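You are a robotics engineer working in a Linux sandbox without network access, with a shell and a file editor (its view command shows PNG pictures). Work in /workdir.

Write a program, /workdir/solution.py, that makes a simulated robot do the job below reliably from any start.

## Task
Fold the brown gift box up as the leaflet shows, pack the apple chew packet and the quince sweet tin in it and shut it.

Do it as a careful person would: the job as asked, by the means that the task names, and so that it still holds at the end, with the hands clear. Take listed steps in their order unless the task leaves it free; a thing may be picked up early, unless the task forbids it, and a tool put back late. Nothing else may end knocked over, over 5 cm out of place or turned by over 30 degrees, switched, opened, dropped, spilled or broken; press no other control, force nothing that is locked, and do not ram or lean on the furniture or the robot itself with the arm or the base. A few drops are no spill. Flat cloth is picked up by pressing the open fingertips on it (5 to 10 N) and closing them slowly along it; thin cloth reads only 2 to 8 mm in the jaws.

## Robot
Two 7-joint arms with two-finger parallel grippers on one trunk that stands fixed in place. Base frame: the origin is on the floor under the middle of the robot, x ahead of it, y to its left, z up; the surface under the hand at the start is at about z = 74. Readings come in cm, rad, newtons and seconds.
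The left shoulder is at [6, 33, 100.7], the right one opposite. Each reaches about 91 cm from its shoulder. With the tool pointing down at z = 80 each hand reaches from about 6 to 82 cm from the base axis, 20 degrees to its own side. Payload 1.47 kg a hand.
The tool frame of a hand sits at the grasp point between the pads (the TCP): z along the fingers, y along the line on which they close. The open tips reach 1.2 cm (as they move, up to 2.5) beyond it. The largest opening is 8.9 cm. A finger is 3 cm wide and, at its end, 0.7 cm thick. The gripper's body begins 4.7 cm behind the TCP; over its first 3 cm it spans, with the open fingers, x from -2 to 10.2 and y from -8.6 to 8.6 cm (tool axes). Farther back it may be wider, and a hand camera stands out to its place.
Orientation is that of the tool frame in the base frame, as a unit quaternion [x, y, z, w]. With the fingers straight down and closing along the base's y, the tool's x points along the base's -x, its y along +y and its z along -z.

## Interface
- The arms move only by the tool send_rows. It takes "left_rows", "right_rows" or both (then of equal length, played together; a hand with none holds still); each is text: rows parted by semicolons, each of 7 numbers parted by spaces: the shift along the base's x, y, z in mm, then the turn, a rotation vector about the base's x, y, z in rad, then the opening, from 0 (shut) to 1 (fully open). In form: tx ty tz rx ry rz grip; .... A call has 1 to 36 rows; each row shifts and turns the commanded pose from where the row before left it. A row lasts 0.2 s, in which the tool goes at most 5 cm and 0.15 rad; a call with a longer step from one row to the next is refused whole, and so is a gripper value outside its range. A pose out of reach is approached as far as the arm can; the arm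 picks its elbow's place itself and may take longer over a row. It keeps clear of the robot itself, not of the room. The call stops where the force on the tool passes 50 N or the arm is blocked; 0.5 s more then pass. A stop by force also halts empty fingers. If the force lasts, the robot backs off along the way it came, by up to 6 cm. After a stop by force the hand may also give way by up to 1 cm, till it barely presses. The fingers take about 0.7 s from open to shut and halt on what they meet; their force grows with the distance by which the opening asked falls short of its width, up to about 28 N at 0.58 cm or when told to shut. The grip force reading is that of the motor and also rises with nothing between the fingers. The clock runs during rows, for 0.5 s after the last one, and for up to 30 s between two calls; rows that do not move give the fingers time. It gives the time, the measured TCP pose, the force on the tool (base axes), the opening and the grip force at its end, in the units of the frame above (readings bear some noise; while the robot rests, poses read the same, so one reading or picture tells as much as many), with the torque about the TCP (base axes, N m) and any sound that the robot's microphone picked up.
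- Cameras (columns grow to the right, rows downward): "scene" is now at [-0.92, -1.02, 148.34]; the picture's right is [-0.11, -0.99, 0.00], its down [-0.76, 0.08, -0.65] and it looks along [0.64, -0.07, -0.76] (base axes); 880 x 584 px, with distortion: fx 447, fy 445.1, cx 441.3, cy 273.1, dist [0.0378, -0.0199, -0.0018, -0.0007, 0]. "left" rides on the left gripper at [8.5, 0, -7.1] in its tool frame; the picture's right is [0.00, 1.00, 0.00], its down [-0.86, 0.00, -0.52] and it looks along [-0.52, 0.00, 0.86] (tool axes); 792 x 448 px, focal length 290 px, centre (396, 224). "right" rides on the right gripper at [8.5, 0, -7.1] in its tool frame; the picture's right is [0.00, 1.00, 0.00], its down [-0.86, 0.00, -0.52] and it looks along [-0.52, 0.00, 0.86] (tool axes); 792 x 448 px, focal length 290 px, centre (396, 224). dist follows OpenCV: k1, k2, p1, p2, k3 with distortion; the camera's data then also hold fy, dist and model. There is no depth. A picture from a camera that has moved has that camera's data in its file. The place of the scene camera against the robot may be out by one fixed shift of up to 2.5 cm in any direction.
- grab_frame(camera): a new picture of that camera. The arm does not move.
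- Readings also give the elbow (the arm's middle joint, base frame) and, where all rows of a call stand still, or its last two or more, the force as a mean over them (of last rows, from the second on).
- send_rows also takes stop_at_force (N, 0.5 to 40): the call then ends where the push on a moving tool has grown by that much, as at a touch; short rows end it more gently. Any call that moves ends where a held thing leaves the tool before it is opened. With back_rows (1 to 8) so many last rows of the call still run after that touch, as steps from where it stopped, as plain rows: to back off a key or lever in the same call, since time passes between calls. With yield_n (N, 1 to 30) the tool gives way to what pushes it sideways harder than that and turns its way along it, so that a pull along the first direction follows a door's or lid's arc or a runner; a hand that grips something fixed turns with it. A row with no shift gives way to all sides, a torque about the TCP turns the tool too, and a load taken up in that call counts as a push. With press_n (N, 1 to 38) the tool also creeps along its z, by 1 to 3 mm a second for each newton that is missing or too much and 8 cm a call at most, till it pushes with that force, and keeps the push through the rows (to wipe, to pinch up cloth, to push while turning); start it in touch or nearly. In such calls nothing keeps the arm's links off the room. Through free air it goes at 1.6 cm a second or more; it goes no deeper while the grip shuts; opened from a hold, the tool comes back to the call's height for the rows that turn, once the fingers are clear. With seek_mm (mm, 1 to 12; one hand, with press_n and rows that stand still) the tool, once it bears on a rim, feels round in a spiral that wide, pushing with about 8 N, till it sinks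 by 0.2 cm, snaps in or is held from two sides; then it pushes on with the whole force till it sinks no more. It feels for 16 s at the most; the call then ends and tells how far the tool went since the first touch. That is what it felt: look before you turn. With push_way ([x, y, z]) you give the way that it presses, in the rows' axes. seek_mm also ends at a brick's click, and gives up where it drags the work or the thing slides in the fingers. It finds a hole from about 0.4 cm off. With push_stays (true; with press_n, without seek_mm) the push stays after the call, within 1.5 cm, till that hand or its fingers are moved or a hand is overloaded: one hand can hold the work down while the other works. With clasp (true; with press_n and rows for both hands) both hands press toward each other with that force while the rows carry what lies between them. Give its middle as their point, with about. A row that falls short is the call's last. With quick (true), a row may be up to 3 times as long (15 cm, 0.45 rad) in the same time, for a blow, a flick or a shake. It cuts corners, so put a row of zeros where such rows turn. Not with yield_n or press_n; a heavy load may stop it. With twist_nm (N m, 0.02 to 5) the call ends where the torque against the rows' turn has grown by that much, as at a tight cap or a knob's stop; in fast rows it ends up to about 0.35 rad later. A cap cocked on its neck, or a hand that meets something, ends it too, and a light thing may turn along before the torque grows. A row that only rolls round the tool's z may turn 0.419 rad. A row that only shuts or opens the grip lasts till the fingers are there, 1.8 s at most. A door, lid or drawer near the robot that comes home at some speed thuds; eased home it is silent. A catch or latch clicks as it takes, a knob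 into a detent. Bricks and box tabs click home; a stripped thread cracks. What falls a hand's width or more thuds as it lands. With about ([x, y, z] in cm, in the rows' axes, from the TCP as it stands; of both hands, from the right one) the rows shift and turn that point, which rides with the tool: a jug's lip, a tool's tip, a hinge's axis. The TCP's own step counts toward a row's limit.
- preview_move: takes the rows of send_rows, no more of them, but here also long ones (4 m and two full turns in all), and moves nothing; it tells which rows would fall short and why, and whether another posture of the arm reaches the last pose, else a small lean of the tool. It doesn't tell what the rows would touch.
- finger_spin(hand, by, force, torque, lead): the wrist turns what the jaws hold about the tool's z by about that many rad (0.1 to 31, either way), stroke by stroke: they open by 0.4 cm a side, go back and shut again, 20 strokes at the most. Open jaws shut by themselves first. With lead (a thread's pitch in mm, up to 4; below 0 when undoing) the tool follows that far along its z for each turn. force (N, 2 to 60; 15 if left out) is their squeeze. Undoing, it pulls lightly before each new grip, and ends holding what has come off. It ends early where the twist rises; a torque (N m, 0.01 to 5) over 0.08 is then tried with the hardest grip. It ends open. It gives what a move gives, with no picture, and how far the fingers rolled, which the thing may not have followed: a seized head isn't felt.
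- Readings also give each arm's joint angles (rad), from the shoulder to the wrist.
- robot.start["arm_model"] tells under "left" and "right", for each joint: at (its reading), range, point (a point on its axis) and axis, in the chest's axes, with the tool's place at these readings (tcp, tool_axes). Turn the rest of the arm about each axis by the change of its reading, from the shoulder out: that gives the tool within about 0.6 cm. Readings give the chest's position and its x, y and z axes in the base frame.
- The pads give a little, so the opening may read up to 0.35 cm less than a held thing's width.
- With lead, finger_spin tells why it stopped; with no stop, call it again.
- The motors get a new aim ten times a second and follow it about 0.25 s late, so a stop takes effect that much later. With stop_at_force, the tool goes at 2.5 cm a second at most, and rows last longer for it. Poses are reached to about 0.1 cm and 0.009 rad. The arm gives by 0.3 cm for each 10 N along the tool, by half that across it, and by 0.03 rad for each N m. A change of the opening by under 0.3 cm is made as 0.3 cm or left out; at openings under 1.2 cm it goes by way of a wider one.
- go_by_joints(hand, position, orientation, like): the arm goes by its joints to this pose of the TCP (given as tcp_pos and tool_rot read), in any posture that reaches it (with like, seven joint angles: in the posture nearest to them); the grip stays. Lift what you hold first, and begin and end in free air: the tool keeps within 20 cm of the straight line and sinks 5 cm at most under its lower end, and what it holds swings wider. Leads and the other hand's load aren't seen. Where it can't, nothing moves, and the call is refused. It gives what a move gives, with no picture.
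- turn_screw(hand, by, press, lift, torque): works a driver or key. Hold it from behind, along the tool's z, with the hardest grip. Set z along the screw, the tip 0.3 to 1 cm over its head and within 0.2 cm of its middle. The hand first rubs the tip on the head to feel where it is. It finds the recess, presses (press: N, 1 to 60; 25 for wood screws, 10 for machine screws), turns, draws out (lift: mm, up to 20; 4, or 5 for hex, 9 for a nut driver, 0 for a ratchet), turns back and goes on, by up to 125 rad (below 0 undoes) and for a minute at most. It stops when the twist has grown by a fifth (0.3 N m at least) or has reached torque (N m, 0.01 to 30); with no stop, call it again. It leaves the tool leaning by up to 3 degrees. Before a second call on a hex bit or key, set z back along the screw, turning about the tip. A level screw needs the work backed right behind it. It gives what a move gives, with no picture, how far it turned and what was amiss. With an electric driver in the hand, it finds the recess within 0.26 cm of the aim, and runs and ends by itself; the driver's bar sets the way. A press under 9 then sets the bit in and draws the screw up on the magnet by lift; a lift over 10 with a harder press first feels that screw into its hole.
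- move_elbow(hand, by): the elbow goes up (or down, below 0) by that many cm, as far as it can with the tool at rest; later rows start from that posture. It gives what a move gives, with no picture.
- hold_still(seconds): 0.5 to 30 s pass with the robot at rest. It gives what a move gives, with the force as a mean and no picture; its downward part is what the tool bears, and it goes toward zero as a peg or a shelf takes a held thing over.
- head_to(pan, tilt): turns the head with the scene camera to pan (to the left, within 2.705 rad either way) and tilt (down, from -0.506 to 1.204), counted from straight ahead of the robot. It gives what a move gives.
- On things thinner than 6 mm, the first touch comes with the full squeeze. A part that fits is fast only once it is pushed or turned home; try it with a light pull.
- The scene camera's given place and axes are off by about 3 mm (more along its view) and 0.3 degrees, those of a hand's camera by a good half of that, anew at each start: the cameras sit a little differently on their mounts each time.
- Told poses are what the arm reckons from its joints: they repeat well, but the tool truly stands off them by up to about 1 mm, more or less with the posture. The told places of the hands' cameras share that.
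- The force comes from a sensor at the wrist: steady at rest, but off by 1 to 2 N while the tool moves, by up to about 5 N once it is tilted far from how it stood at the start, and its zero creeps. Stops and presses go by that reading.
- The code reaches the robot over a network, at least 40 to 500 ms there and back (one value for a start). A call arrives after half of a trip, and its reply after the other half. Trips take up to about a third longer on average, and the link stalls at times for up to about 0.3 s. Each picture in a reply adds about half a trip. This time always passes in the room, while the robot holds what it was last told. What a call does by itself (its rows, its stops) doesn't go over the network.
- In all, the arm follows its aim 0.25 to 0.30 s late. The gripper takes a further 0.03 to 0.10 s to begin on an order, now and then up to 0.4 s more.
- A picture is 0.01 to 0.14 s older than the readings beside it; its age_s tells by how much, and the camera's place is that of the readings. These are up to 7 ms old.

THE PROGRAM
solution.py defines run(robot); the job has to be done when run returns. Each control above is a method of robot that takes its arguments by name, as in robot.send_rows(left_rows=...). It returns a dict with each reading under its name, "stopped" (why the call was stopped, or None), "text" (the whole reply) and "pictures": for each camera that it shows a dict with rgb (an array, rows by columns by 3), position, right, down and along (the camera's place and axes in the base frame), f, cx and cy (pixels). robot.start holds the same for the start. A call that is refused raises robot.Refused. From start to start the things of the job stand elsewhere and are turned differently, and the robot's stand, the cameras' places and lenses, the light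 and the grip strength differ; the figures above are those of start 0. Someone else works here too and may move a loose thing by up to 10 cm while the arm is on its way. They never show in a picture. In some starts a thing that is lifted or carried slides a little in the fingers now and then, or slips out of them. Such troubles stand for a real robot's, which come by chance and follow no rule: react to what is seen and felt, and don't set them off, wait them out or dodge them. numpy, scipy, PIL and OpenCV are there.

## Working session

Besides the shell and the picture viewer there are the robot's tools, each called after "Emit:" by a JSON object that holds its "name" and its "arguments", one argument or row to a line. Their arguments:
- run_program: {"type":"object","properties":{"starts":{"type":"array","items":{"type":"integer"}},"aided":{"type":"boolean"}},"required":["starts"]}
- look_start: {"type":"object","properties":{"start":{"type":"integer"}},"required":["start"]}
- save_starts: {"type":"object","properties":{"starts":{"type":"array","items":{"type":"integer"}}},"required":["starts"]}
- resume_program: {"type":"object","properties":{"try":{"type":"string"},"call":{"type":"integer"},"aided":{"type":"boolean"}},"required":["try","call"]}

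Start 0 reads:
clock: 0.0
left_tcp_pos: [45.07, 66.74, 107.06]
left_tool_rot: [0.0, 1.0, 0.0, 0.0]
left_force: [0.0, 0.0, 0.0]
left_moment: [0.0, 0.0, 0.0]
left_width: 8.88
left_grip_force: 0.1
left_joint angles: [-0.48, 0.134, -0.253, 1.588, 0.033, 1.424, 2.405]
left_elbow: [13.29, 38.31, 129.1]
right_tcp_pos: [45.65, -18.42, 101.14]
right_tool_rot: [-0.001, 1.0, 0.0, 0.001]
right_force: [0.0, 0.0, 0.0]
right_moment: [0.0, 0.0, 0.0]
right_width: 8.88
right_grip_force: 0.1
right_joint angles: [1.784, -0.623, -1.152, 2.075, -0.574, 1.384, -2.309]
right_elbow: [13.91, -47.0, 125.71]
chest position: [-0.01, 0.01, 100.7]
chest axes: [[1.0, 0.0004, 0.0], [-0.0004, 1.0, 0.0], [0.0, 0.0, 1.0]]
head pan, tilt: [-0.11, 0.867]
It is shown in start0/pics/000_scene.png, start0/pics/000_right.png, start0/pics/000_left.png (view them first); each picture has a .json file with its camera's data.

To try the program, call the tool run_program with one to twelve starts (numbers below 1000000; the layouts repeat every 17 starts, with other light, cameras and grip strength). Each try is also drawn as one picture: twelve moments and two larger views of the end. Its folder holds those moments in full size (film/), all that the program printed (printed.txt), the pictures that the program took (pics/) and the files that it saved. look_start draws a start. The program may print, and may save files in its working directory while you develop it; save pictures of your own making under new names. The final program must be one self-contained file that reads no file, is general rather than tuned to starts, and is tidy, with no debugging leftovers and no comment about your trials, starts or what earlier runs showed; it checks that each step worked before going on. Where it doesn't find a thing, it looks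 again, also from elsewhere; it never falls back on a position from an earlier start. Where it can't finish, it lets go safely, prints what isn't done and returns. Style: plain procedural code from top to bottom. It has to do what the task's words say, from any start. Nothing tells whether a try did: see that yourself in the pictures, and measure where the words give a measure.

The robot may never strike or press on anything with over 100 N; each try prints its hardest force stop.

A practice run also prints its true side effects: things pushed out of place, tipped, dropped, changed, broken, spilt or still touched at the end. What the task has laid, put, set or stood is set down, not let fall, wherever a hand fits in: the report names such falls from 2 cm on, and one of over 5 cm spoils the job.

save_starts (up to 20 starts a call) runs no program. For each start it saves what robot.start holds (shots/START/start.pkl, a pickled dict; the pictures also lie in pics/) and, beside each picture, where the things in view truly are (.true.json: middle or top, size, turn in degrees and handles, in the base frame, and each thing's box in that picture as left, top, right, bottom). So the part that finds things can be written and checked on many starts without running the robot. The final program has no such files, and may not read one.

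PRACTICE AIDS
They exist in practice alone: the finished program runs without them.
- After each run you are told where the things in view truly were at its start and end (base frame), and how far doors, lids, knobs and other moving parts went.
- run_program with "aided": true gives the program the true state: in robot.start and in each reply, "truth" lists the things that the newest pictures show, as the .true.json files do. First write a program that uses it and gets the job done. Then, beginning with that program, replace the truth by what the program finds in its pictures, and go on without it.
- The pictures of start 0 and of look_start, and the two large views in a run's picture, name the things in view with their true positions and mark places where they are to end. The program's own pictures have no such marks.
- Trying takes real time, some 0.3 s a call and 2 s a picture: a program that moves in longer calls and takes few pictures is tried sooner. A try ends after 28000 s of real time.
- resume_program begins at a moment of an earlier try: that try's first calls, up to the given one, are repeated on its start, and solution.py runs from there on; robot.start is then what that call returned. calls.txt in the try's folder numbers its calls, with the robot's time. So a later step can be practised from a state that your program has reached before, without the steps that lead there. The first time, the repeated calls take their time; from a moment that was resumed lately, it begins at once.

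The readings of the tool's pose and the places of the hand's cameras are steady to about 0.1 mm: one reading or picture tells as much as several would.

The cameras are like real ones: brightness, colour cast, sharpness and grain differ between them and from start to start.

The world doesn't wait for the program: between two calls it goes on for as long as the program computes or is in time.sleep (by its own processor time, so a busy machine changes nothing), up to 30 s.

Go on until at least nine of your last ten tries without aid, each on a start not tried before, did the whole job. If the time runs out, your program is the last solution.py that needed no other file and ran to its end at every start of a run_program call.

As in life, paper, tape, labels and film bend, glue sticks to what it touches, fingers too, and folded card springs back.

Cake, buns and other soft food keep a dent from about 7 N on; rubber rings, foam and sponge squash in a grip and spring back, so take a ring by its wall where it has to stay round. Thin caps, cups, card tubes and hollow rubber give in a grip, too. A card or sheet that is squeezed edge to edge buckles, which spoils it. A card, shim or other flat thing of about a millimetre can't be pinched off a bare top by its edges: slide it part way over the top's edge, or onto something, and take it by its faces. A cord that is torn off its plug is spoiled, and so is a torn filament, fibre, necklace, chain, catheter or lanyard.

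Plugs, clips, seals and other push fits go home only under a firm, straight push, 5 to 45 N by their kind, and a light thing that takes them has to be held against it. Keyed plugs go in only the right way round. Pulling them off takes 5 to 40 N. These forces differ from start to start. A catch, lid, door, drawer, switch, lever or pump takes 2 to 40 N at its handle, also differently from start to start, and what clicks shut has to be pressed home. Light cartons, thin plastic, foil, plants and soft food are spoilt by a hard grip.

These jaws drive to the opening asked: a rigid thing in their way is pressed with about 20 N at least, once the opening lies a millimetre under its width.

```bash
cd /workdir; ls -laR . | head -50; cat start0/pics/*.json; nproc; free -g; python3 -V
```

```text
.:
total 16
drwxr-xr-x  4 agent agent 4096 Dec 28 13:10 .
drwxr-xr-x 22 root  root  4096 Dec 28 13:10 ..
drwxr-xr-x  2 agent agent 4096 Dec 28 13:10 pics
drwxr-xr-x  3 agent agent 4096 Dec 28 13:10 start0

./pics:
total 8
drwxr-xr-x 2 agent agent 4096 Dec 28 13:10 .
drwxr-xr-x 4 agent agent 4096 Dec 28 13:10 ..

./start0:
total 12
drwxr-xr-x 3 agent agent 4096 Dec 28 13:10 .
drwxr-xr-x 4 agent agent 4096 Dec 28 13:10 ..
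drwxr-xr-x 2 agent agent 4096 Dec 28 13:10 pics

./start0/pics:
total 1688
drwxr-xr-x 2 agent agent   4096 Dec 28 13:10 .
drwxr-xr-x 3 agent agent   4096 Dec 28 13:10 ..
-rw-r--r-- 1 agent agent    195 Jan  1  1970 000_left.json
-rw-r--r-- 1 agent agent 443396 Jan  1  1970 000_left.png
-rw-r--r-- 1 agent agent    195 Jan  1  1970 000_right.json
-rw-r--r-- 1 agent agent 535749 Jan  1  1970 000_right.png
-rw-r--r-- 1 agent agent    276 Jan  1  1970 000_scene.json
-rw-r--r-- 1 agent agent 724208 Jan  1  1970 000_scene.png
{"position": [36.47, 66.72, 114.09], "right": [0.0015, 1.0, -0.0008], "down": [0.8557, -0.0009, 0.5175], "along": [0.5175, -0.0015, -0.8557], "f": 289.5, "cx": 396.0, "cy": 224.0, "age_s": 0.119}{"position": [37.09, -18.36, 108.27], "right": [0.0001, 1.0, -0.0007], "down": [0.8551, 0.0003, 0.5185], "along": [0.5185, -0.0006, -0.8551], "f": 289.5, "cx": 396.0, "cy": 224.0, "age_s": 0.109}{"position": [-0.92, -1.02, 148.34], "right": [-0.1095, -0.994, 0.0], "down": [-0.7586, 0.0835, -0.6462], "along": [0.6423, -0.0707, -0.7632], "f": 447.0, "cx": 441.3, "cy": 273.1, "fy": 445.1, "dist": [0.0378, -0.0199, -0.0018, -0.0007, 0], "model": "radial", "age_s": 0.119}2
               total        used        free      shared  buff/cache   available
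Mem:               3           0           3           0           0           3
Swap:              0           0           0
Python 3.13.15
```

View /workdir/start0/pics/000_scene.png

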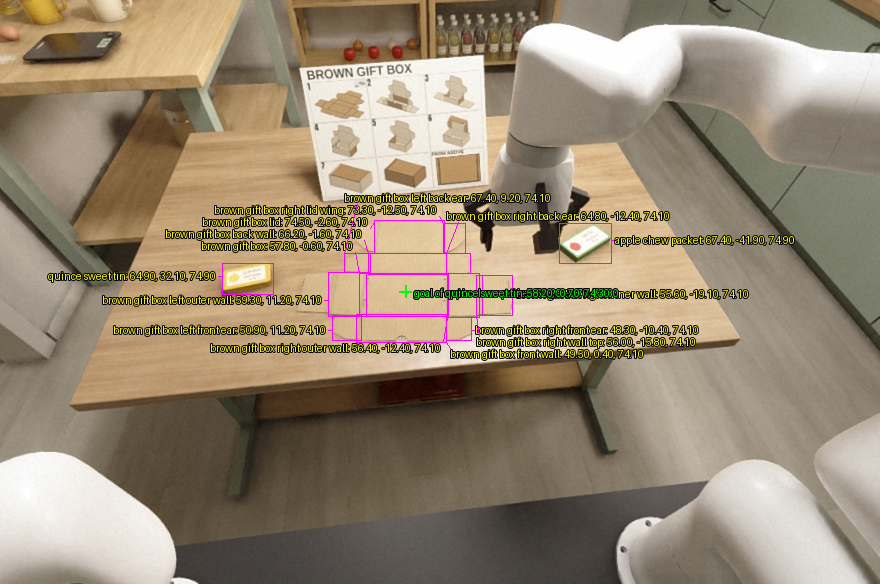

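View /workdir/start0/pics/000_right.png

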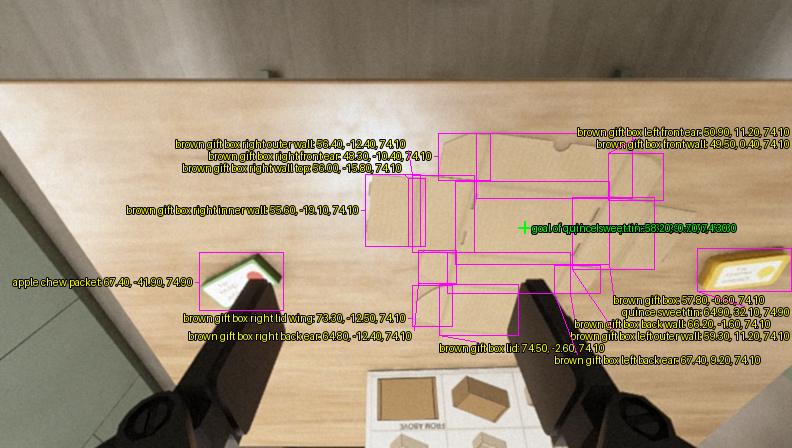

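View /workdir/start0/pics/000_left.png

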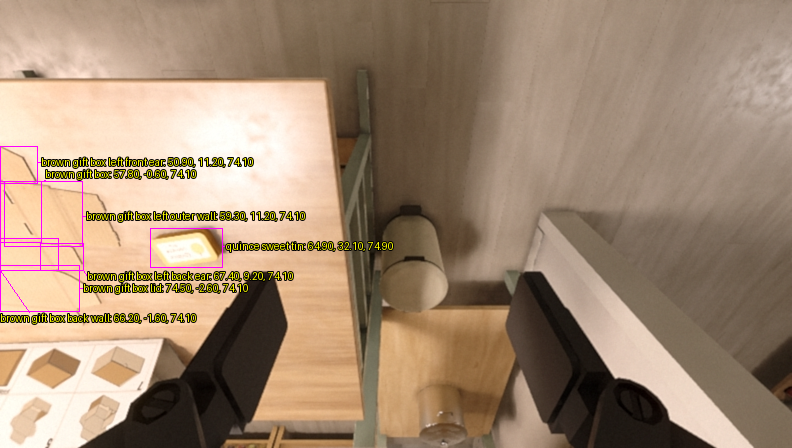

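Emit:
{"name": "save_starts", "arguments": {
  "starts": [0,1,2,3,4,5,6,7,8,9,10,11,12,13,14,15,16]
}}

```text
shots/0: start.pkl, pics/000_scene.true.json, pics/000_right.true.json, pics/000_left.true.json
shots/1: start.pkl, pics/000_scene.true.json, pics/000_right.true.json, pics/000_left.true.json
shots/2: start.pkl, pics/000_scene.true.json, pics/000_right.true.json, pics/000_left.true.json
shots/3: start.pkl, pics/000_scene.true.json, pics/000_right.true.json, pics/000_left.true.json
shots/4: start.pkl, pics/000_scene.true.json, pics/000_right.true.json, pics/000_left.true.json
shots/5: start.pkl, pics/000_scene.true.json, pics/000_right.true.json, pics/000_left.true.json
shots/6: start.pkl, pics/000_scene.true.json, pics/000_right.true.json, pics/000_left.true.json
shots/7: start.pkl, pics/000_scene.true.json, pics/000_right.true.json, pics/000_left.true.json
shots/8: start.pkl, pics/000_scene.true.json, pics/000_right.true.json, pics/000_left.true.json
shots/9: start.pkl, pics/000_scene.true.json, pics/000_right.true.json, pics/000_left.true.json
shots/10: start.pkl, pics/000_scene.true.json, pics/000_right.true.json, pics/000_left.true.json
shots/11: start.pkl, pics/000_scene.true.json, pics/000_right.true.json, pics/000_left.true.json
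shots/12: start.pkl, pics/000_scene.true.json, pics/000_right.true.json, pics/000_left.true.json
shots/13: start.pkl, pics/000_scene.true.json, pics/000_right.true.json, pics/000_left.true.json
shots/14: start.pkl, pics/000_scene.true.json, pics/000_right.true.json, pics/000_left.true.json
shots/15: start.pkl, pics/000_scene.true.json, pics/000_right.true.json, pics/000_left.true.json
shots/16: start.pkl, pics/000_scene.true.json, pics/000_right.true.json, pics/000_left.true.json
```

```bash
cd /workdir; ls -R shots/0; cat shots/0/pics/000_scene.true.json; echo; python3 -c "
import pickle
s=pickle.load(open('shots/0/start.pkl','rb'))
for k,v in s.items():
    if k=='pictures':
        for c,p in v.items(): print(c,{a:(b if a!='rgb' else b.shape) for a,b in p.items()})
    else: print(k,':',v)
"; pip list 2>/dev/null
```

```text
shots/0:
pics
start.pkl

shots/0/pics:
000_left.json
000_left.png
000_left.true.json
000_right.json
000_right.png
000_right.true.json
000_scene.json
000_scene.png
000_scene.true.json
{"time_s": 0.0, "things": [{"name": "brown gift box", "centre": [57.8, -0.6, 74.1], "size": [17.6, 10.8, 0.3], "yaw": -97.0, "tilt": 0, "foot_top_z": [74.0, 74.3], "box": [359, 273, 448, 316]}, {"name": "apple chew packet", "centre": [67.4, -41.9, 74.9], "size": [11.0, 5.4, 1.8], "yaw": -60.0, "tilt": 0, "foot_top_z": [74.0, 75.8], "box": [559, 223, 611, 263]}, {"name": "brown gift box inside", "top": [58.2, -0.7, 74.3], "size": [13.2, 8.1], "yaw": -97.0}, {"name": "quince sweet tin", "centre": [64.9, 32.1, 74.9], "size": [9.6, 5.6, 1.8], "yaw": -80.0, "tilt": 0, "foot_top_z": [74.0, 75.8], "box": [222, 263, 273, 294]}, {"name": "brown gift box right front ear", "centre": [48.3, -10.4, 74.1], "handles": [[48.4, -12.2, 74.1]], "moves": "turns", "axis": [-0.99, 0.12,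 0.0], "pivot": [48.3, -8.0, 74.1], "now": -0.0, "shut_open": [90.0, 0.0], "box": [446, 317, 471, 340]}, {"name": "brown gift box right inner wall", "centre": [55.6, -19.1, 74.1], "handles": [[55.3, -21.3, 74.1]], "moves": "turns", "axis": [-0.99, 0.12, 0.0], "pivot": [55.9, -16.1, 74.1], "now": 0.0, "shut_open": [90.0, 0.0], "box": [479, 275, 512, 315]}, {"name": "brown gift box right wall top", "centre": [56.0, -15.8, 74.1], "moves": "turns", "axis": [-0.99, 0.12, 0.0], "pivot": [56.0, -15.4, 74.1], "now": 0.0, "shut_open": [90.0, 0.0], "box": [476, 275, 482, 315]}, {"name": "brown gift box right outer wall", "centre": [56.4, -12.4, 74.1], "moves": "turns", "axis": [-0.99, 0.12, 0.0], "pivot": [56.8, -9.4, 74.1], "now": -0.0, "shut_open": [90.0, 0.0], "box": [447, 273, 479, 317]}, {"name": "brown gift box front wall", "centre": [49.5, 0.4, 74.1], "moves": "turns", "axis": [0.12, 0.99, 0.0], "pivot": [52.5, 0.1, 74.1], "now": 0.0, "shut_open": [90.0, 0.0], "box": [356, 314, 446, 342]}, {"name": "brown gift box right back ear", "centre": [64.8, -12.4, 74.1], "handles": [[64.2, -14.2, 74.1]], "moves": "turns", "axis": [-0.99, 0.12, 0.0], "pivot": [65.3, -10.1, 74.1], "now": 0.0, "shut_open": [90.0, 0.0], "box": [446, 253, 470, 273]}, {"name": "brown gift box back wall", "centre": [66.2, -1.6, 74.1], "moves": "turns", "axis": [-0.12, -0.99, 0.0], "pivot": [63.2, -1.3, 74.1], "now": -0.0, "shut_open": [90.0, 0.0], "box": [368, 253, 446, 274]}, {"name": "brown gift box right lid wing", "centre": [73.3, -12.5, 74.1], "handles": [[74.1, -14.8, 74.1]], "moves": "turns", "axis": [-0.99, 0.12, 0.0], "pivot": [73.4, -10.3, 74.1], "now": 0.0, "shut_open": [90.0, 0.0], "box": [443, 223, 465, 253]}, {"name": "brown gift box left front ear", "centre": [50.9, 11.2, 74.1], "handles": [[51.5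, 13.0, 74.1]], "moves": "turns", "axis": [0.99, -0.12, 0.0], "pivot": [50.4, 8.9, 74.1], "now": -0.0, "shut_open": [90.0, 0.0], "box": [332, 315, 361, 340]}, {"name": "brown gift box left outer wall", "centre": [59.3, 11.2, 74.1], "moves": "turns", "axis": [0.99, -0.12, 0.0], "pivot": [58.9, 8.2, 74.1], "now": -0.0, "shut_open": [90.0, 0.0], "box": [328, 272, 366, 316]}, {"name": "brown gift box lid", "centre": [74.5, -2.6, 74.1], "moves": "turns", "axis": [-0.12, -0.99, 0.0], "pivot": [69.3, -2.0, 74.1], "now": -0.0, "shut_open": [90.0, 0.0], "box": [374, 220, 444, 253]}, {"name": "brown gift box left back ear", "centre": [67.4, 9.2, 74.1], "handles": [[67.3, 11.0, 74.1]], "moves": "turns", "axis": [0.99, -0.12, 0.0], "pivot": [67.3, 6.8, 74.1], "now": 0.0, "shut_open": [90.0, 0.0], "box": [344, 253, 370, 272]}]}
stopped : None
text : clock: 0.0
left_tcp_pos: [45.07, 66.74, 107.06]
left_tool_rot: [0.0, 1.0, 0.0, 0.0]
left_force: [0.0, 0.0, 0.0]
left_moment: [0.0, 0.0, 0.0]
left_width: 8.88
left_grip_force: 0.1
left_joint angles: [-0.48, 0.134, -0.253, 1.588, 0.033, 1.424, 2.405]
left_elbow: [13.29, 38.31, 129.1]
right_tcp_pos: [45.65, -18.42, 101.14]
right_tool_rot: [-0.001, 1.0, 0.0, 0.001]
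right_force: [0.0, 0.0, 0.0]
right_moment: [0.0, 0.0, 0.0]
right_width: 8.88
right_grip_force: 0.1
right_joint angles: [1.784, -0.623, -1.152, 2.075, -0.574, 1.384, -2.309]
right_elbow: [13.91, -47.0, 125.71]
chest position: [-0.01, 0.01, 100.7]
chest axes: [[1.0, 0.0004, 0.0], [-0.0004, 1.0, 0.0], [0.0, 0.0, 1.0]]
head pan, tilt: [-0.11, 0.867]
clock : 0.0
left_tcp_pos : [45.07, 66.74, 107.06]
left_tool_rot : [0.0, 1.0, 0.0, 0.0]
left_force : [0.0, 0.0, 0.0]
left_moment : [0.0, 0.0, 0.0]
left_width : 8.88
left_grip_force : 0.1
left_joint angles : [-0.48, 0.134, -0.253, 1.588, 0.033, 1.424, 2.405]
left_elbow : [13.29, 38.31, 129.1]
right_tcp_pos : [45.65, -18.42, 101.14]
right_tool_rot : [-0.001, 1.0, 0.0, 0.001]
right_force : [0.0, 0.0, 0.0]
right_moment : [0.0, 0.0, 0.0]
right_width : 8.88
right_grip_force : 0.1
right_joint angles : [1.784, -0.623, -1.152, 2.075, -0.574, 1.384, -2.309]
right_elbow : [13.91, -47.0, 125.71]
chest position : [-0.01, 0.01, 100.7]
chest axes : [[1.0, 0.0004, 0.0], [-0.0004, 1.0, 0.0], [0.0, 0.0, 1.0]]
head pan, tilt : [-0.11, 0.867]
scene {'position': array([ -0.92,  -1.02, 148.34]), 'right': array([-0.1095, -0.994 ,  0.    ]), 'down': array([-0.7586,  0.0835, -0.6462]), 'along': array([ 0.6423, -0.0707, -0.7632]), 'f': 447.0, 'cx': 441.3, 'cy': 273.1, 'fy': 445.1, 'dist': array([ 0.0378, -0.0199, -0.0018, -0.0007,  0.    ]), 'model': 'radial', 'age_s': 0.119, 'rgb': (584, 880, 3)}
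right {'position': array([ 37.09, -18.36, 108.27]), 'right': array([ 1.e-04,  1.e+00, -7.e-04]), 'down': array([8.551e-01, 3.000e-04, 5.185e-01]), 'along': array([ 5.185e-01, -6.000e-04, -8.551e-01]), 'f': 289.5, 'cx': 396.0, 'cy': 224.0, 'age_s': 0.109, 'rgb': (448, 792, 3)}
left {'position': array([ 36.47,  66.72, 114.09]), 'right': array([ 1.5e-03,  1.0e+00, -8.0e-04]), 'down': array([ 0.8557, -0.0009,  0.5175]), 'along': array([ 0.5175, -0.0015, -0.8557]), 'f': 289.5, 'cx': 396.0, 'cy': 224.0, 'age_s': 0.119, 'rgb': (448, 792, 3)}
arm_model : {'left': {'at': [-0.48049, 0.13369, -0.2529, 1.58738, 0.03368, 1.42454, 2.40559], 'range': [[-3.05433, 3.05433], [-2.02458, 2.05949], [-3.05433, 3.05433], [-0.05236, 3.15905], [-3.05433, 3.05433], [-1.65806, 3.10669], [-3.05433, 3.05433]], 'point': [[6.0, 33.0, 0.0], [6.0, 33.0, 0.0], [9.46, 34.81, 29.04], [13.32, 38.3, 28.36], [39.45, 61.61, 31.04], [39.45, 61.61, 31.04], [45.08, 66.72, 21.34]], 'axis': [[0.0, 0.0, -1.0], [-0.4622, 0.8868, 0.0], [-0.1182, -0.0616, -0.9911], [-0.6674, 0.744, 0.0334], [-0.7332, -0.6643, 0.1455], [-0.6714, 0.7411, 0.0], [-0.0001, -0.0001, 1.0]], 'slides': [False, False, False, False, False, False, False], 'tcp': [45.08, 66.72, 6.36], 'tool_axes': [[-1.0, -0.0002, -0.0001], [-0.0002, 1.0, 0.0001], [0.0001, 0.0001, -1.0]]}, 'right': {'at': [1.7832, -0.62343, -1.15174, 2.07537, -0.57474, 1.38405, -2.30959], 'range': [[-3.05433, 3.05433], [-2.02458, 2.05949], [-3.05433, 3.05433], [-0.05236, 3.15905], [-3.05433, 3.05433], [-1.65806, 3.10669], [-3.05433, 3.05433]], 'point': [[6.0, -33.0, 0.0], [6.0, -33.0, 0.0], [9.61, -49.72, 23.79], [13.93, -47.02, 25.03], [40.49, -24.05, 25.11], [40.49, -24.05, 25.11], [45.62, -18.43, 15.42]], 'axis': [[0.0, 0.0, 1.0], [-0.9775, -0.2108, 0.0], [0.1231, -0.5708, 0.8118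], [-0.5541, 0.6392, 0.5334], [0.6612, 0.7272, -0.1846], [-0.74, 0.6726, -0.0011], [0.0016, 0.0001, -1.0]], 'slides': [False, False, False, False, False, False, False], 'tcp': [45.64, -18.43, 0.44], 'tool_axes': [[-1.0, -0.0011, -0.0016], [-0.0011, 1.0, 0.0001], [0.0016, 0.0001, -1.0]]}}
```

```bash
cd /workdir; mkdir -p tmp; python3 -c "
import pickle, json, numpy as np, cv2
ims=[]
for i in range(17):
    s=pickle.load(open(f'shots/{i}/start.pkl','rb'))
    print('---',i,s['left_tcp_pos'],s['right_tcp_pos'],s['head pan, tilt'], s['pictures']['scene']['position'])
    seen={}
    for c in ['scene','right','left']:
        for t in json.load(open(f'shots/{i}/pics/000_{c}.true.json'))['things']:
            seen[t['name']]=t
    for n,t in seen.items():
        if 'moves' not in t: print('  ',n,t.get('centre',t.get('top')),t.get('size'),t.get('yaw'))
    im=s['pictures']['scene']['rgb'].copy()
    cv2.putText(im,str(i),(10,40),0,1.2,(255,0,0),2)
    ims.append(im)
for k in range(0,17,4):
    g=ims[k:k+4]
    while len(g)<4: g.append(np.zeros_like(g[0]))
    cv2.imwrite(f'tmp/sc{k}.png',np.vstack([np.hstack(g[:2]),np.hstack(g[2:])])[:,:,::-1])
"
```

```text
--- 0 [45.07, 66.74, 107.06] [45.65, -18.42, 101.14] [-0.11, 0.867] [ -0.92  -1.02 148.34]
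   brown gift box [57.8, -0.6, 74.1] [17.6, 10.8, 0.3] -97.0
   apple chew packet [67.4, -41.9, 74.9] [11.0, 5.4, 1.8] -60.0
   brown gift box inside [58.2, -0.7, 74.3] [13.2, 8.1] -97.0
   quince sweet tin [64.9, 32.1, 74.9] [9.6, 5.6, 1.8] -80.0
--- 1 [43.26, 16.49, 101.11] [42.74, -26.35, 107.83] [-0.091, 0.874] [ -0.94  -0.85 148.27]
   brown gift box [53.0, -4.2, 74.1] [17.6, 10.8, 0.3] -93.0
   apple chew packet [69.1, -38.0, 74.9] [11.0, 5.4, 1.8] 141.0
   brown gift box inside [53.4, -4.3, 74.3] [13.2, 8.1] -93.0
   quince sweet tin [64.0, 34.6, 74.9] [9.6, 5.6, 1.8] -3.0
--- 2 [32.41, 63.11, 99.86] [47.15, -64.16, 101.97] [0.117, 0.998] [ -1.93   0.97 147.18]
   brown gift box [58.3, 7.6, 74.1] [17.6, 10.8, 0.3] -71.0
   apple chew packet [73.6, -29.5, 74.9] [11.0, 5.4, 1.8] 94.0
   brown gift box inside [58.7, 7.8, 74.3] [13.2, 8.1] -71.0
   quince sweet tin [74.1, 39.3, 74.9] [9.6, 5.6, 1.8] -118.0
--- 3 [40.19, 22.96, 107.72] [44.54, -12.43, 98.86] [0.014, 0.848] [-7.2000e-01  1.3000e-01  1.4852e+02]
   brown gift box [58.5, 4.4, 74.1] [17.6, 10.8, 0.3] -94.0
   apple chew packet [74.2, -37.3, 74.9] [11.0, 5.4, 1.8] -94.0
   brown gift box inside [58.9, 4.4, 74.3] [13.2, 8.1] -94.0
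   quince sweet tin [68.0, 38.9, 74.9] [9.6, 5.6, 1.8] -49.0
--- 4 [42.65, 17.97, 107.39] [33.17, -62.41, 101.41] [-0.096, 0.894] [ -1.09  -0.87 148.1 ]
   brown gift box [53.0, -3.3, 74.1] [17.6, 10.8, 0.3] -86.0
   apple chew packet [68.3, -38.6, 74.9] [11.0, 5.4, 1.8] -50.0
   brown gift box inside [53.4, -3.3, 74.3] [13.2, 8.1] -86.0
   quince sweet tin [67.9, 26.2, 74.9] [9.6, 5.6, 1.8] -172.0
--- 5 [42.5, 18.44, 102.73] [57.26, -28.83, 99.31] [0.016, 0.887] [-1.0000e+00  1.4000e-01  1.4816e+02]
   brown gift box [54.1, 3.1, 74.1] [17.6, 10.8, 0.3] -82.0
   apple chew packet [68.2, -43.2, 74.9] [11.0, 5.4, 1.8] 88.0
   brown gift box inside [54.5, 3.1, 74.3] [13.2, 8.1] -82.0
   quince sweet tin [66.3, 33.0, 74.9] [9.6, 5.6, 1.8] 58.0
--- 6 [32.22, 63.26, 104.03] [56.95, -22.86, 97.54] [0.11, 0.89] [ -1.08   1.   148.14]
   brown gift box [53.7, 8.3, 74.1] [17.6, 10.8, 0.3] -78.0
   apple chew packet [64.2, -31.6, 74.9] [11.0, 5.4, 1.8] -135.0
   brown gift box inside [54.1, 8.4, 74.3] [13.2, 8.1] -78.0
   quince sweet tin [64.9, 38.0, 74.9] [9.6, 5.6, 1.8] 23.0
--- 7 [47.26, 64.05, 104.43] [39.39, -24.28, 107.41] [-0.051, 0.904] [ -1.13  -0.45 148.01]
   brown gift box [51.2, -10.1, 74.1] [17.6, 10.8, 0.3] -85.0
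   apple chew packet [63.4, -35.8, 74.9] [11.0, 5.4, 1.8] -85.0
   brown gift box inside [51.6, -10.1, 74.3] [13.2, 8.1] -85.0
   quince sweet tin [70.0, 35.8, 74.9] [9.6, 5.6, 1.8] -107.0
--- 8 [45.58, 66.09, 102.96] [33.9, -61.78, 106.58] [-0.131, 0.829] [ -0.67  -1.25 148.71]
   brown gift box [55.8, -1.7, 74.1] [17.6, 10.8, 0.3] -90.0
   apple chew packet [68.6, -42.4, 74.9] [11.0, 5.4, 1.8] -47.0
   brown gift box inside [56.2, -1.7, 74.3] [13.2, 8.1] -90.0
   quince sweet tin [63.2, 31.4, 74.9] [9.6, 5.6, 1.8] 92.0
--- 9 [41.78, 19.89, 107.53] [43.3, -16.36, 104.72] [-0.106, 0.908] [ -1.2   -0.96 147.98]
   brown gift box [52.9, -1.0, 74.1] [17.6, 10.8, 0.3] -102.0
   apple chew packet [63.1, -40.5, 74.9] [11.0, 5.4, 1.8] 57.0
   brown gift box inside [53.3, -1.1, 74.3] [13.2, 8.1] -102.0
   quince sweet tin [66.2, 30.7, 74.9] [9.6, 5.6, 1.8] 154.0
--- 10 [44.52, 12.6, 98.54] [34.49, -61.14, 101.86] [-0.017, 0.792] [ -0.35  -0.17 149.06]
   brown gift box [54.3, -1.8, 74.1] [17.6, 10.8, 0.3] -85.0
   apple chew packet [65.4, -37.4, 74.9] [11.0, 5.4, 1.8] -80.0
   brown gift box inside [54.7, -1.7, 74.3] [13.2, 8.1] -85.0
   quince sweet tin [62.9, 34.0, 74.9] [9.6, 5.6, 1.8] 84.0
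--- 11 [46.17, 65.48, 103.31] [51.7, -20.61, 97.79] [0.033, 0.976] [ -1.69   0.28 147.38]
   brown gift box [54.8, -3.2, 74.1] [17.6, 10.8, 0.3] -100.0
   apple chew packet [69.4, -40.3, 74.9] [11.0, 5.4, 1.8] -56.0
   brown gift box inside [55.2, -3.3, 74.3] [13.2, 8.1] -100.0
   quince sweet tin [65.6, 28.8, 74.9] [9.6, 5.6, 1.8] 170.0
--- 12 [41.75, 20.1, 107.46] [47.29, -64.02, 104.22] [0.075, 0.866] [ -0.87   0.7  148.36]
   brown gift box [58.3, 9.1, 74.1] [17.6, 10.8, 0.3] -90.0
   apple chew packet [62.5, -31.8, 74.9] [11.0, 5.4, 1.8] 147.0
   brown gift box inside [58.7, 9.2, 74.3] [13.2, 8.1] -90.0
   quince sweet tin [68.5, 36.6, 74.9] [9.6, 5.6, 1.8] 13.0
--- 13 [45.92, 65.71, 104.75] [42.99, -17.15, 101.9] [-0.077, 0.89] [ -1.04  -0.71 148.14]
   brown gift box [53.3, -3.7, 74.1] [17.6, 10.8, 0.3] -85.0
   apple chew packet [68.6, -41.5, 74.9] [11.0, 5.4, 1.8] 68.0
   brown gift box inside [53.7, -3.7, 74.3] [13.2, 8.1] -85.0
   quince sweet tin [64.8, 34.1, 74.9] [9.6, 5.6, 1.8] 18.0
--- 14 [30.94, 64.27, 101.35] [45.71, -7.27, 97.82] [0.175, 0.789] [ -0.47   1.71 149.1 ]
   brown gift box [53.5, 9.8, 74.1] [17.6, 10.8, 0.3] -94.0
   apple chew packet [63.6, -25.5, 74.9] [11.0, 5.4, 1.8] -86.0
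   brown gift box inside [53.9, 9.8, 74.3] [13.2, 8.1] -94.0
   quince sweet tin [69.2, 39.6, 74.9] [9.6, 5.6, 1.8] -92.0
--- 15 [45.42, 21.61, 106.77] [44.75, -11.92, 105.98] [0.07, 0.899] [ -1.1    0.63 148.06]
   brown gift box [52.5, 8.5, 74.1] [17.6, 10.8, 0.3] -69.0
   apple chew packet [62.1, -32.6, 74.9] [11.0, 5.4, 1.8] 135.0
   brown gift box inside [52.9, 8.7, 74.3] [13.2, 8.1] -69.0
   quince sweet tin [68.4, 40.1, 74.9] [9.6, 5.6, 1.8] -33.0
--- 16 [43.22, 16.59, 101.01] [33.56, -62.1, 108.28] [0.002, 0.885] [-9.9000e-01  1.0000e-02  1.4818e+02]
   brown gift box [55.2, -6.9, 74.1] [17.6, 10.8, 0.3] -90.0
   apple chew packet [65.4, -36.3, 74.9] [11.0, 5.4, 1.8] -179.0
   brown gift box inside [55.6, -6.9, 74.3] [13.2, 8.1] -90.0
   quince sweet tin [67.7, 38.2, 74.9] [9.6, 5.6, 1.8] 6.0
```

View /workdir/tmp/sc0.png

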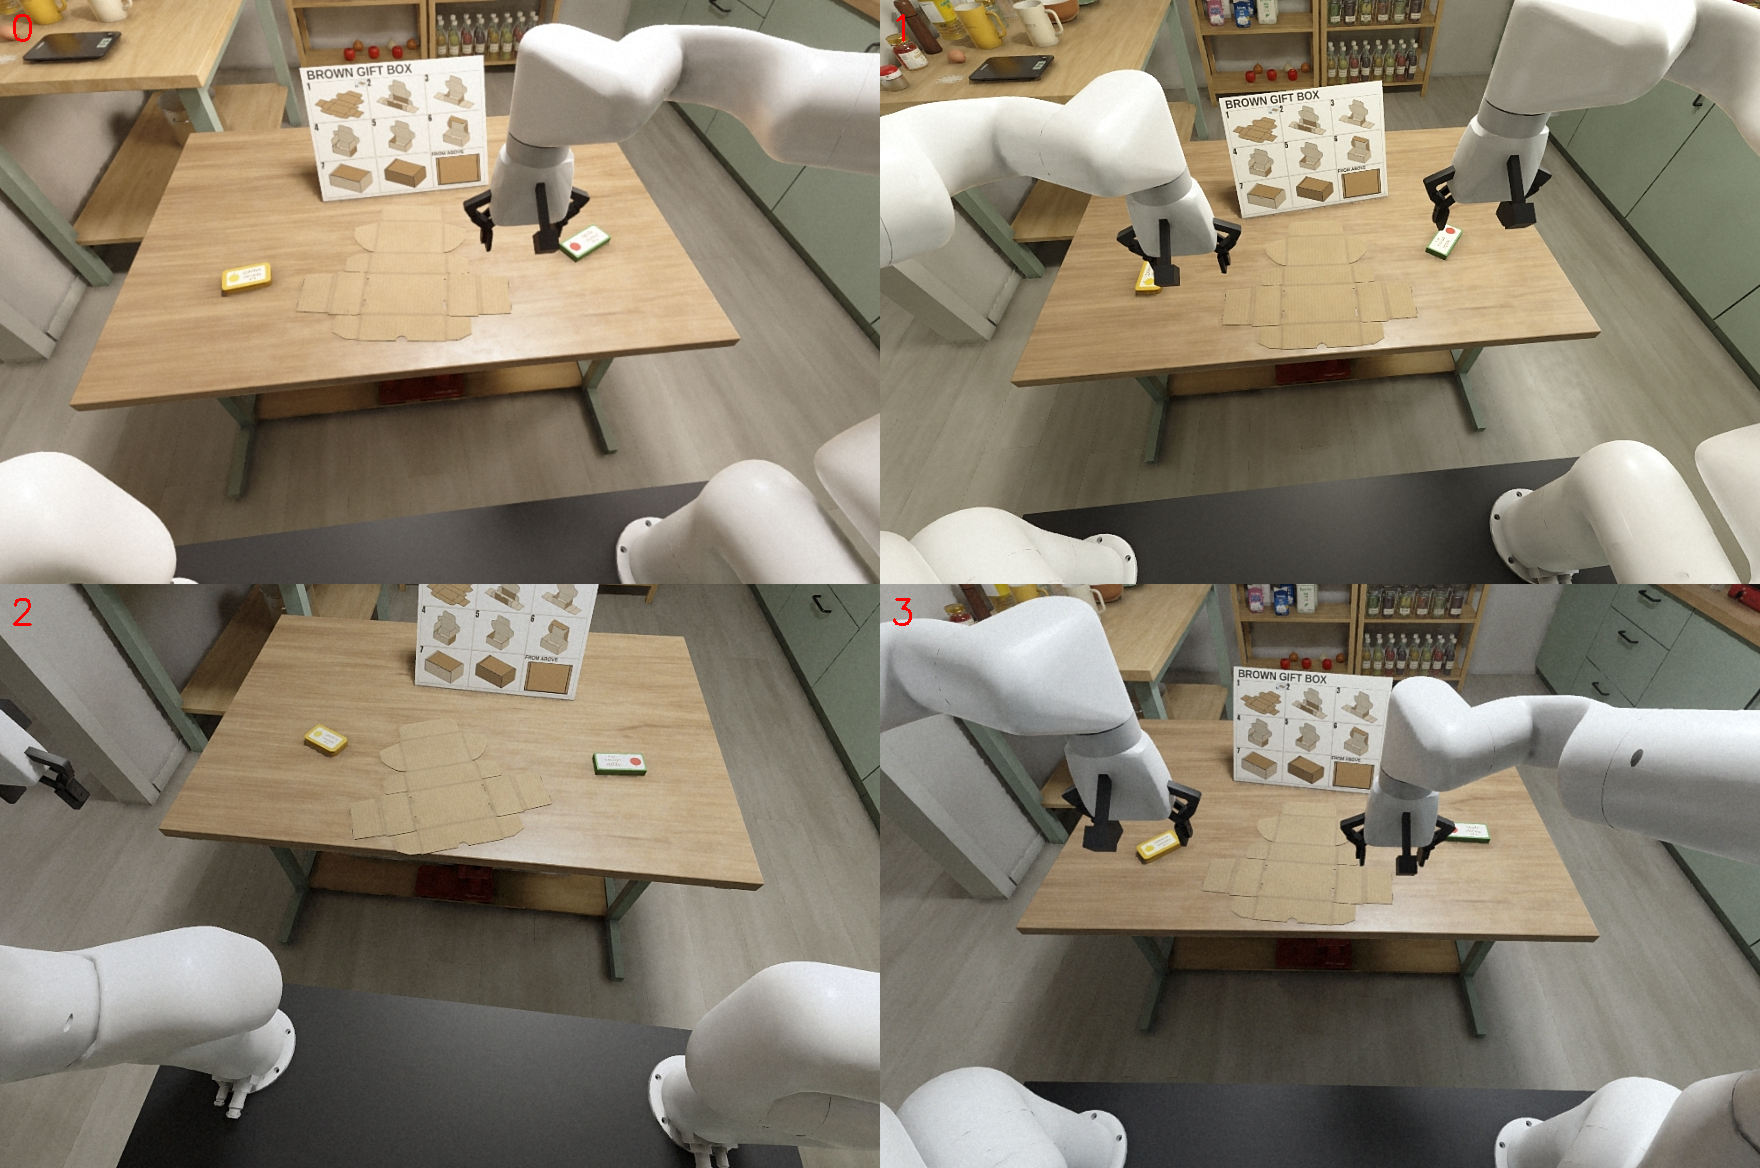

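View /workdir/tmp/sc12.png

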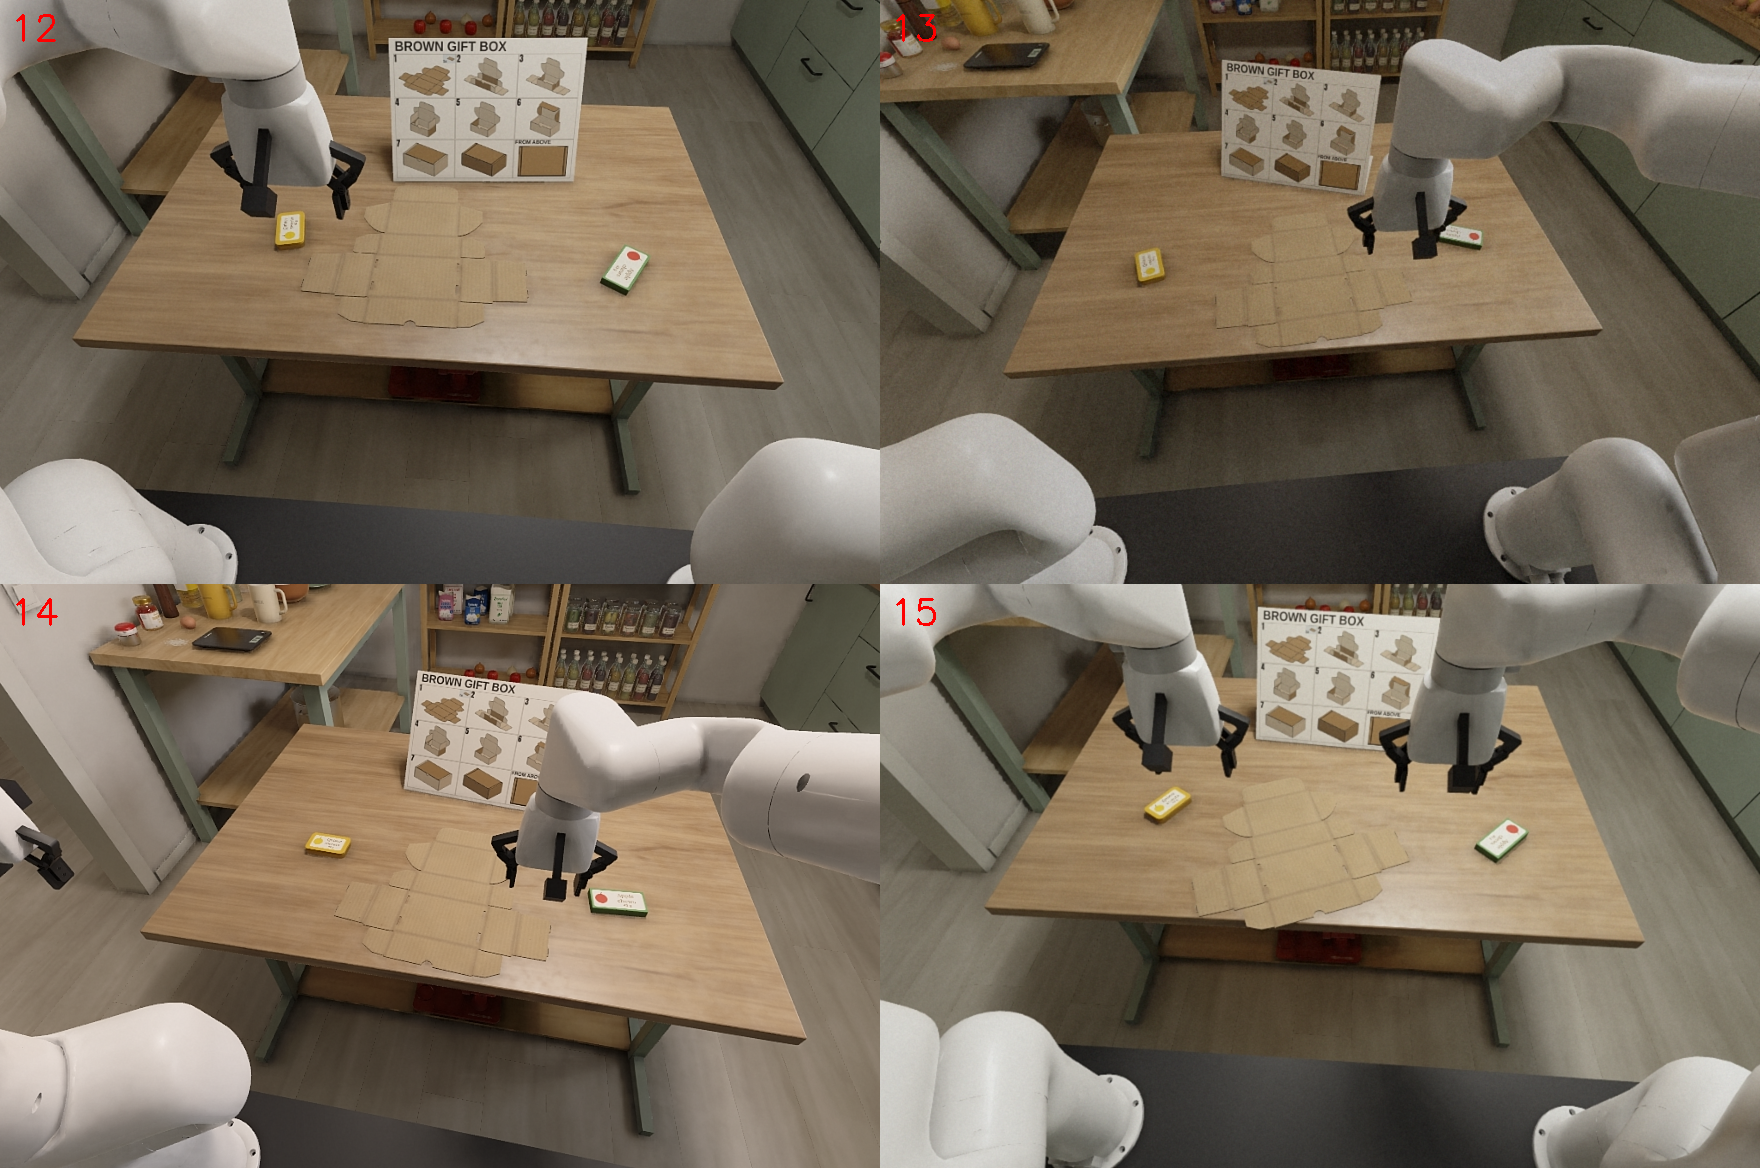

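```bash
cd /workdir; cat > tools.py <<'EOF'
import pickle, json, numpy as np, cv2
def ray(p,u,v):
    fy=p.get('fy',p['f'])
    if 'dist' in p and p['dist'] is not None:
        K=np.array([[p['f'],0,p['cx']],[0,fy,p['cy']],[0,0,1.]])
        x,y=cv2.undistortPoints(np.array([[[u,v]]],float),K,np.array(p['dist'],float))[0,0]
    else: x,y=(u-p['cx'])/p['f'],(v-p['cy'])/fy
    return x*np.array(p['right'])+y*np.array(p['down'])+np.array(p['along'])
def onz(p,u,v,z):
    d=ray(p,u,v); o=np.array(p['position']); return o+d*(z-o[2])/d[2]
def proj(p,P):
    P=np.asarray(P,float); d=P-np.array(p['position'])
    z=d@np.array(p['along']); x=d@np.array(p['right'])/z; y=d@np.array(p['down'])/z
    if 'dist' in p and p['dist'] is not None:
        k1,k2,p1,p2,k3=p['dist']; r2=x*x+y*y; g=1+k1*r2+k2*r2*r2+k3*r2**3
        x,y=x*g+2*p1*x*y+p2*(r2+2*x*x), y*g+p1*(r2+2*y*y)+2*p2*x*y
    return np.stack([p['f']*x+p['cx'],p.get('fy',p['f'])*y+p['cy']],-1)
def loadpic(path):
    p=json.load(open(path.replace('.png','.json'))); p['rgb']=cv2.imread(path)[:,:,::-1].copy(); return p
EOF
python3 -c "
from tools import *
p=loadpic('shots/0/pics/000_scene.png')
for uv in [(322,201),(488,184),(71,406),(739,340),(189,133),(617,143)]: print(uv,onz(p,*uv,74).round(1))
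im=cv2.resize(p['rgb'][45:215,290:500],None,fx=6,fy=6,interpolation=cv2.INTER_CUBIC)
cv2.imwrite('tmp/a.png',im[:,:,::-1])
"; grep -h -o '"name": "[^"]*"' shots/*/pics/*.true.json | sort | uniq -c
```

```text
(322, 201) [88.6 19.3 74. ]
(488, 184) [ 90.8 -23.4  74. ]
(71, 406) [38.7 58.4 74. ]
(739, 340) [ 38.6 -62.7  74. ]
(189, 133) [122.9  59.2  74. ]
(617, 143) [104.8 -63.3  74. ]
     51 "name": "apple chew packet"
     45 "name": "brown gift box back wall"
     45 "name": "brown gift box front wall"
     51 "name": "brown gift box inside"
     33 "name": "brown gift box left back ear"
     42 "name": "brown gift box left front ear"
     27 "name": "brown gift box left inner wall"
     12 "name": "brown gift box left lid wing"
     42 "name": "brown gift box left outer wall"
     30 "name": "brown gift box left wall top"
     15 "name": "brown gift box lid"
     33 "name": "brown gift box right back ear"
     42 "name": "brown gift box right front ear"
     33 "name": "brown gift box right inner wall"
     24 "name": "brown gift box right lid wing"
     39 "name": "brown gift box right outer wall"
     33 "name": "brown gift box right wall top"
     51 "name": "brown gift box"
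     51 "name": "quince sweet tin"
```

View /workdir/tmp/a.png

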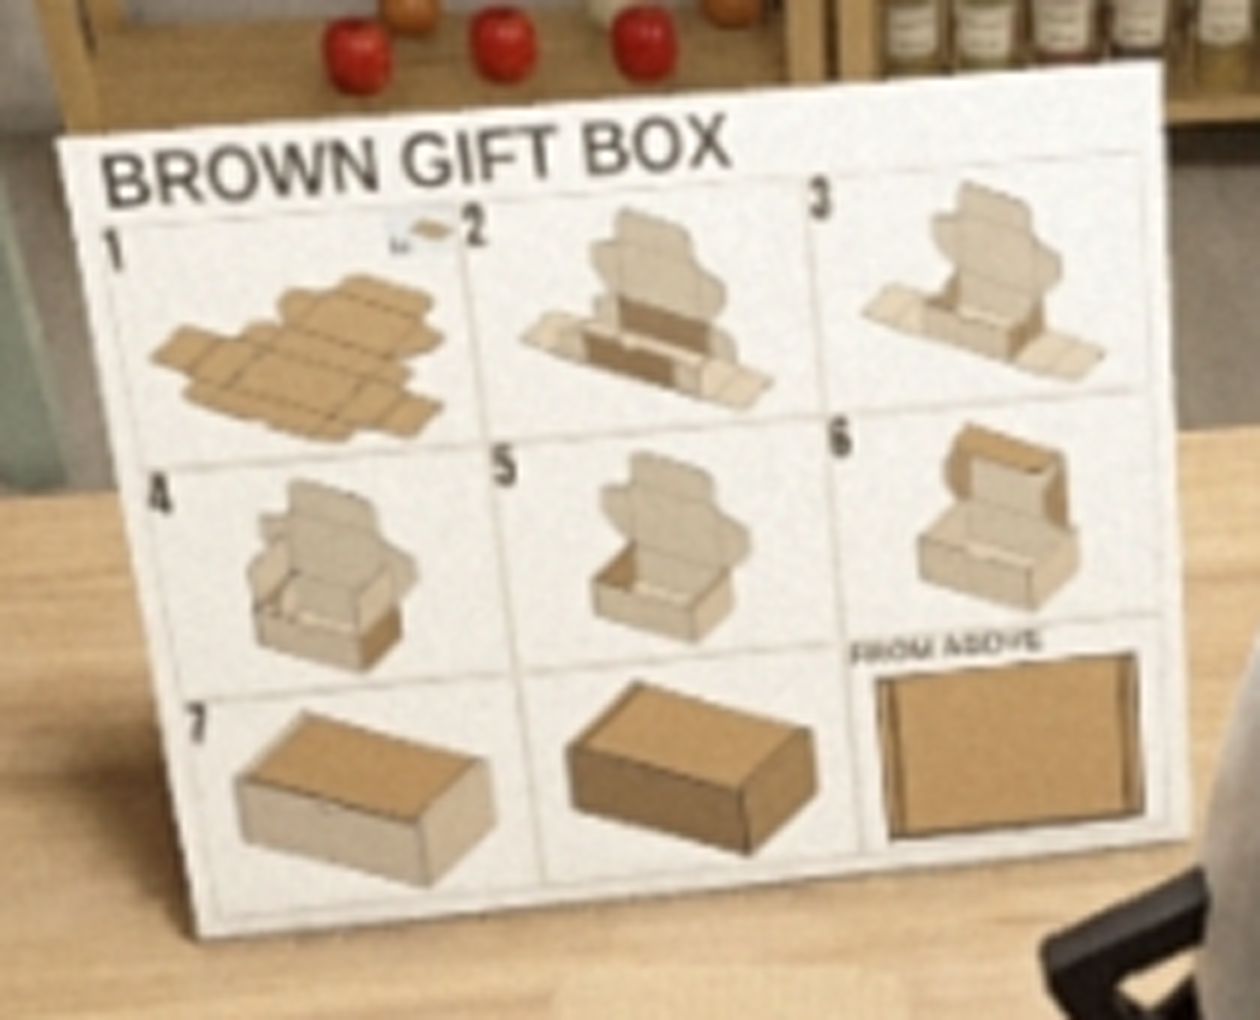

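```bash
cd /workdir; cat > lib0.py <<'EOF'
import numpy as np, cv2, json, pickle
from scipy.spatial.transform import Rotation as Rot
S = {}
HANDS = ('left', 'right')
DOWN = np.array([[-1., 0, 0], [0, 1, 0], [0, 0, -1]])
CAM_P = np.array([8.5, 0, -7.1])
CAM_R = np.array([[0, 1, 0], [-0.8555, 0, -0.5178], [-0.5178, 0, 0.8555]]).T

def unit(v):
    v = np.asarray(v, float); return v / np.linalg.norm(v)

def note(r):
    S['r'] = r
    return r

def pose(h):
    r = S['r']
    return np.array(r[h + '_tcp_pos'], float), Rot.from_quat(r[h + '_tool_rot']).as_matrix()

def begin(robot):
    S['robot'] = robot; note(robot.start)
    S['grip'] = {h: min(1, robot.start[h + '_width'] / 8.88) for h in HANDS}

def go(targets, step=4.0, turn=0.13, **kw):
    n = 1; D = {}
    for h, (p, R, g) in targets.items():
        p0, R0 = pose(h)
        d = np.array(p) - p0; w = Rot.from_matrix(R @ R0.T).as_rotvec()
        n = max(n, int(np.ceil(np.linalg.norm(d) / step)), int(np.ceil(np.linalg.norm(w) / turn)))
        D[h] = (d, w, S['grip'][h] if g is None else g); S['grip'][h] = D[h][2]
    left = n
    while left > 0:
        k = min(36, left); left -= k
        a = {h + '_rows': ';'.join(['%.3f %.3f %.3f %.5f %.5f %.5f %.3f' % (*(d * 10 / n), *(w / n), g)] * k) for h, (d, w, g) in D.items()}
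        r = note(S['robot'].send_rows(**a, **kw))
        if r['stopped']: print('stopped', r['stopped']); break
    return r

def cam_pose(eye, at, up):
    z = unit(np.array(at, float) - eye); y = -np.array(up, float); y = unit(y - z * (y @ z)); x = np.cross(y, z)
    R = np.stack([x, y, z], 1) @ CAM_R.T
    R = Rot.from_matrix(R).as_matrix()
    return np.array(eye) - R @ CAM_P, R

def grab(c):
    r = S['robot'].grab_frame(camera=c)
    return r['pictures'][c]
EOF
cat > e1.py <<'EOF'
def run(robot):
    begin(robot)
    print([m for m in dir(robot) if not m.startswith('_')])
    for eye, at in [([62,-2,108],[97,-2,88]), ([75,-2,104],[97,-2,90])]:
        p, R = cam_pose(eye, at, [0,0,-1])
        r = go({'right': (p, R, 1)})
        print(r['text']); print(list(r.keys()), list(r['pictures']))
        grab('right')
    for eye in [[58,-1,108],[68,-2,98],[52,-1,92],[54,-14,92],[57,12,92]]:
        p, R = cam_pose(eye, [eye[0],eye[1],74], [-1,0,0])
        r = go({'right': (p, R, 1)})
        print(p, r['right_tcp_pos'], r['stopped'])
        grab('right')
    go({'right': ([50,-15,100], DOWN, 0)})
    p, R = cam_pose([28,-15,104],[50,-15,104],[0,0,-1])
    p, R = cam_pose([50,8,104],[50,-15,104],[0,0,-1])
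    r = go({'left': (p, R, 1)}); print(p, r['left_tcp_pos'])
    grab('left')
    Rz = Rot.from_rotvec([0,0,np.pi/2]).as_matrix() @ DOWN
    Rz = Rot.from_rotvec([0,0,-np.pi/2]).as_matrix() @ DOWN
    go({'right': ([50,-15,100], Rz, 0)}); grab('left')
    go({'right': ([50,-15,100], Rz, 0.5)}); grab('left')
    go({'right': ([50,-15,100], Rz, 1)}); robot.hold_still(seconds=1); grab('left')
    print(S['r']['text'])
EOF
cat lib0.py e1.py > solution.py
```

```text
(no output)
```

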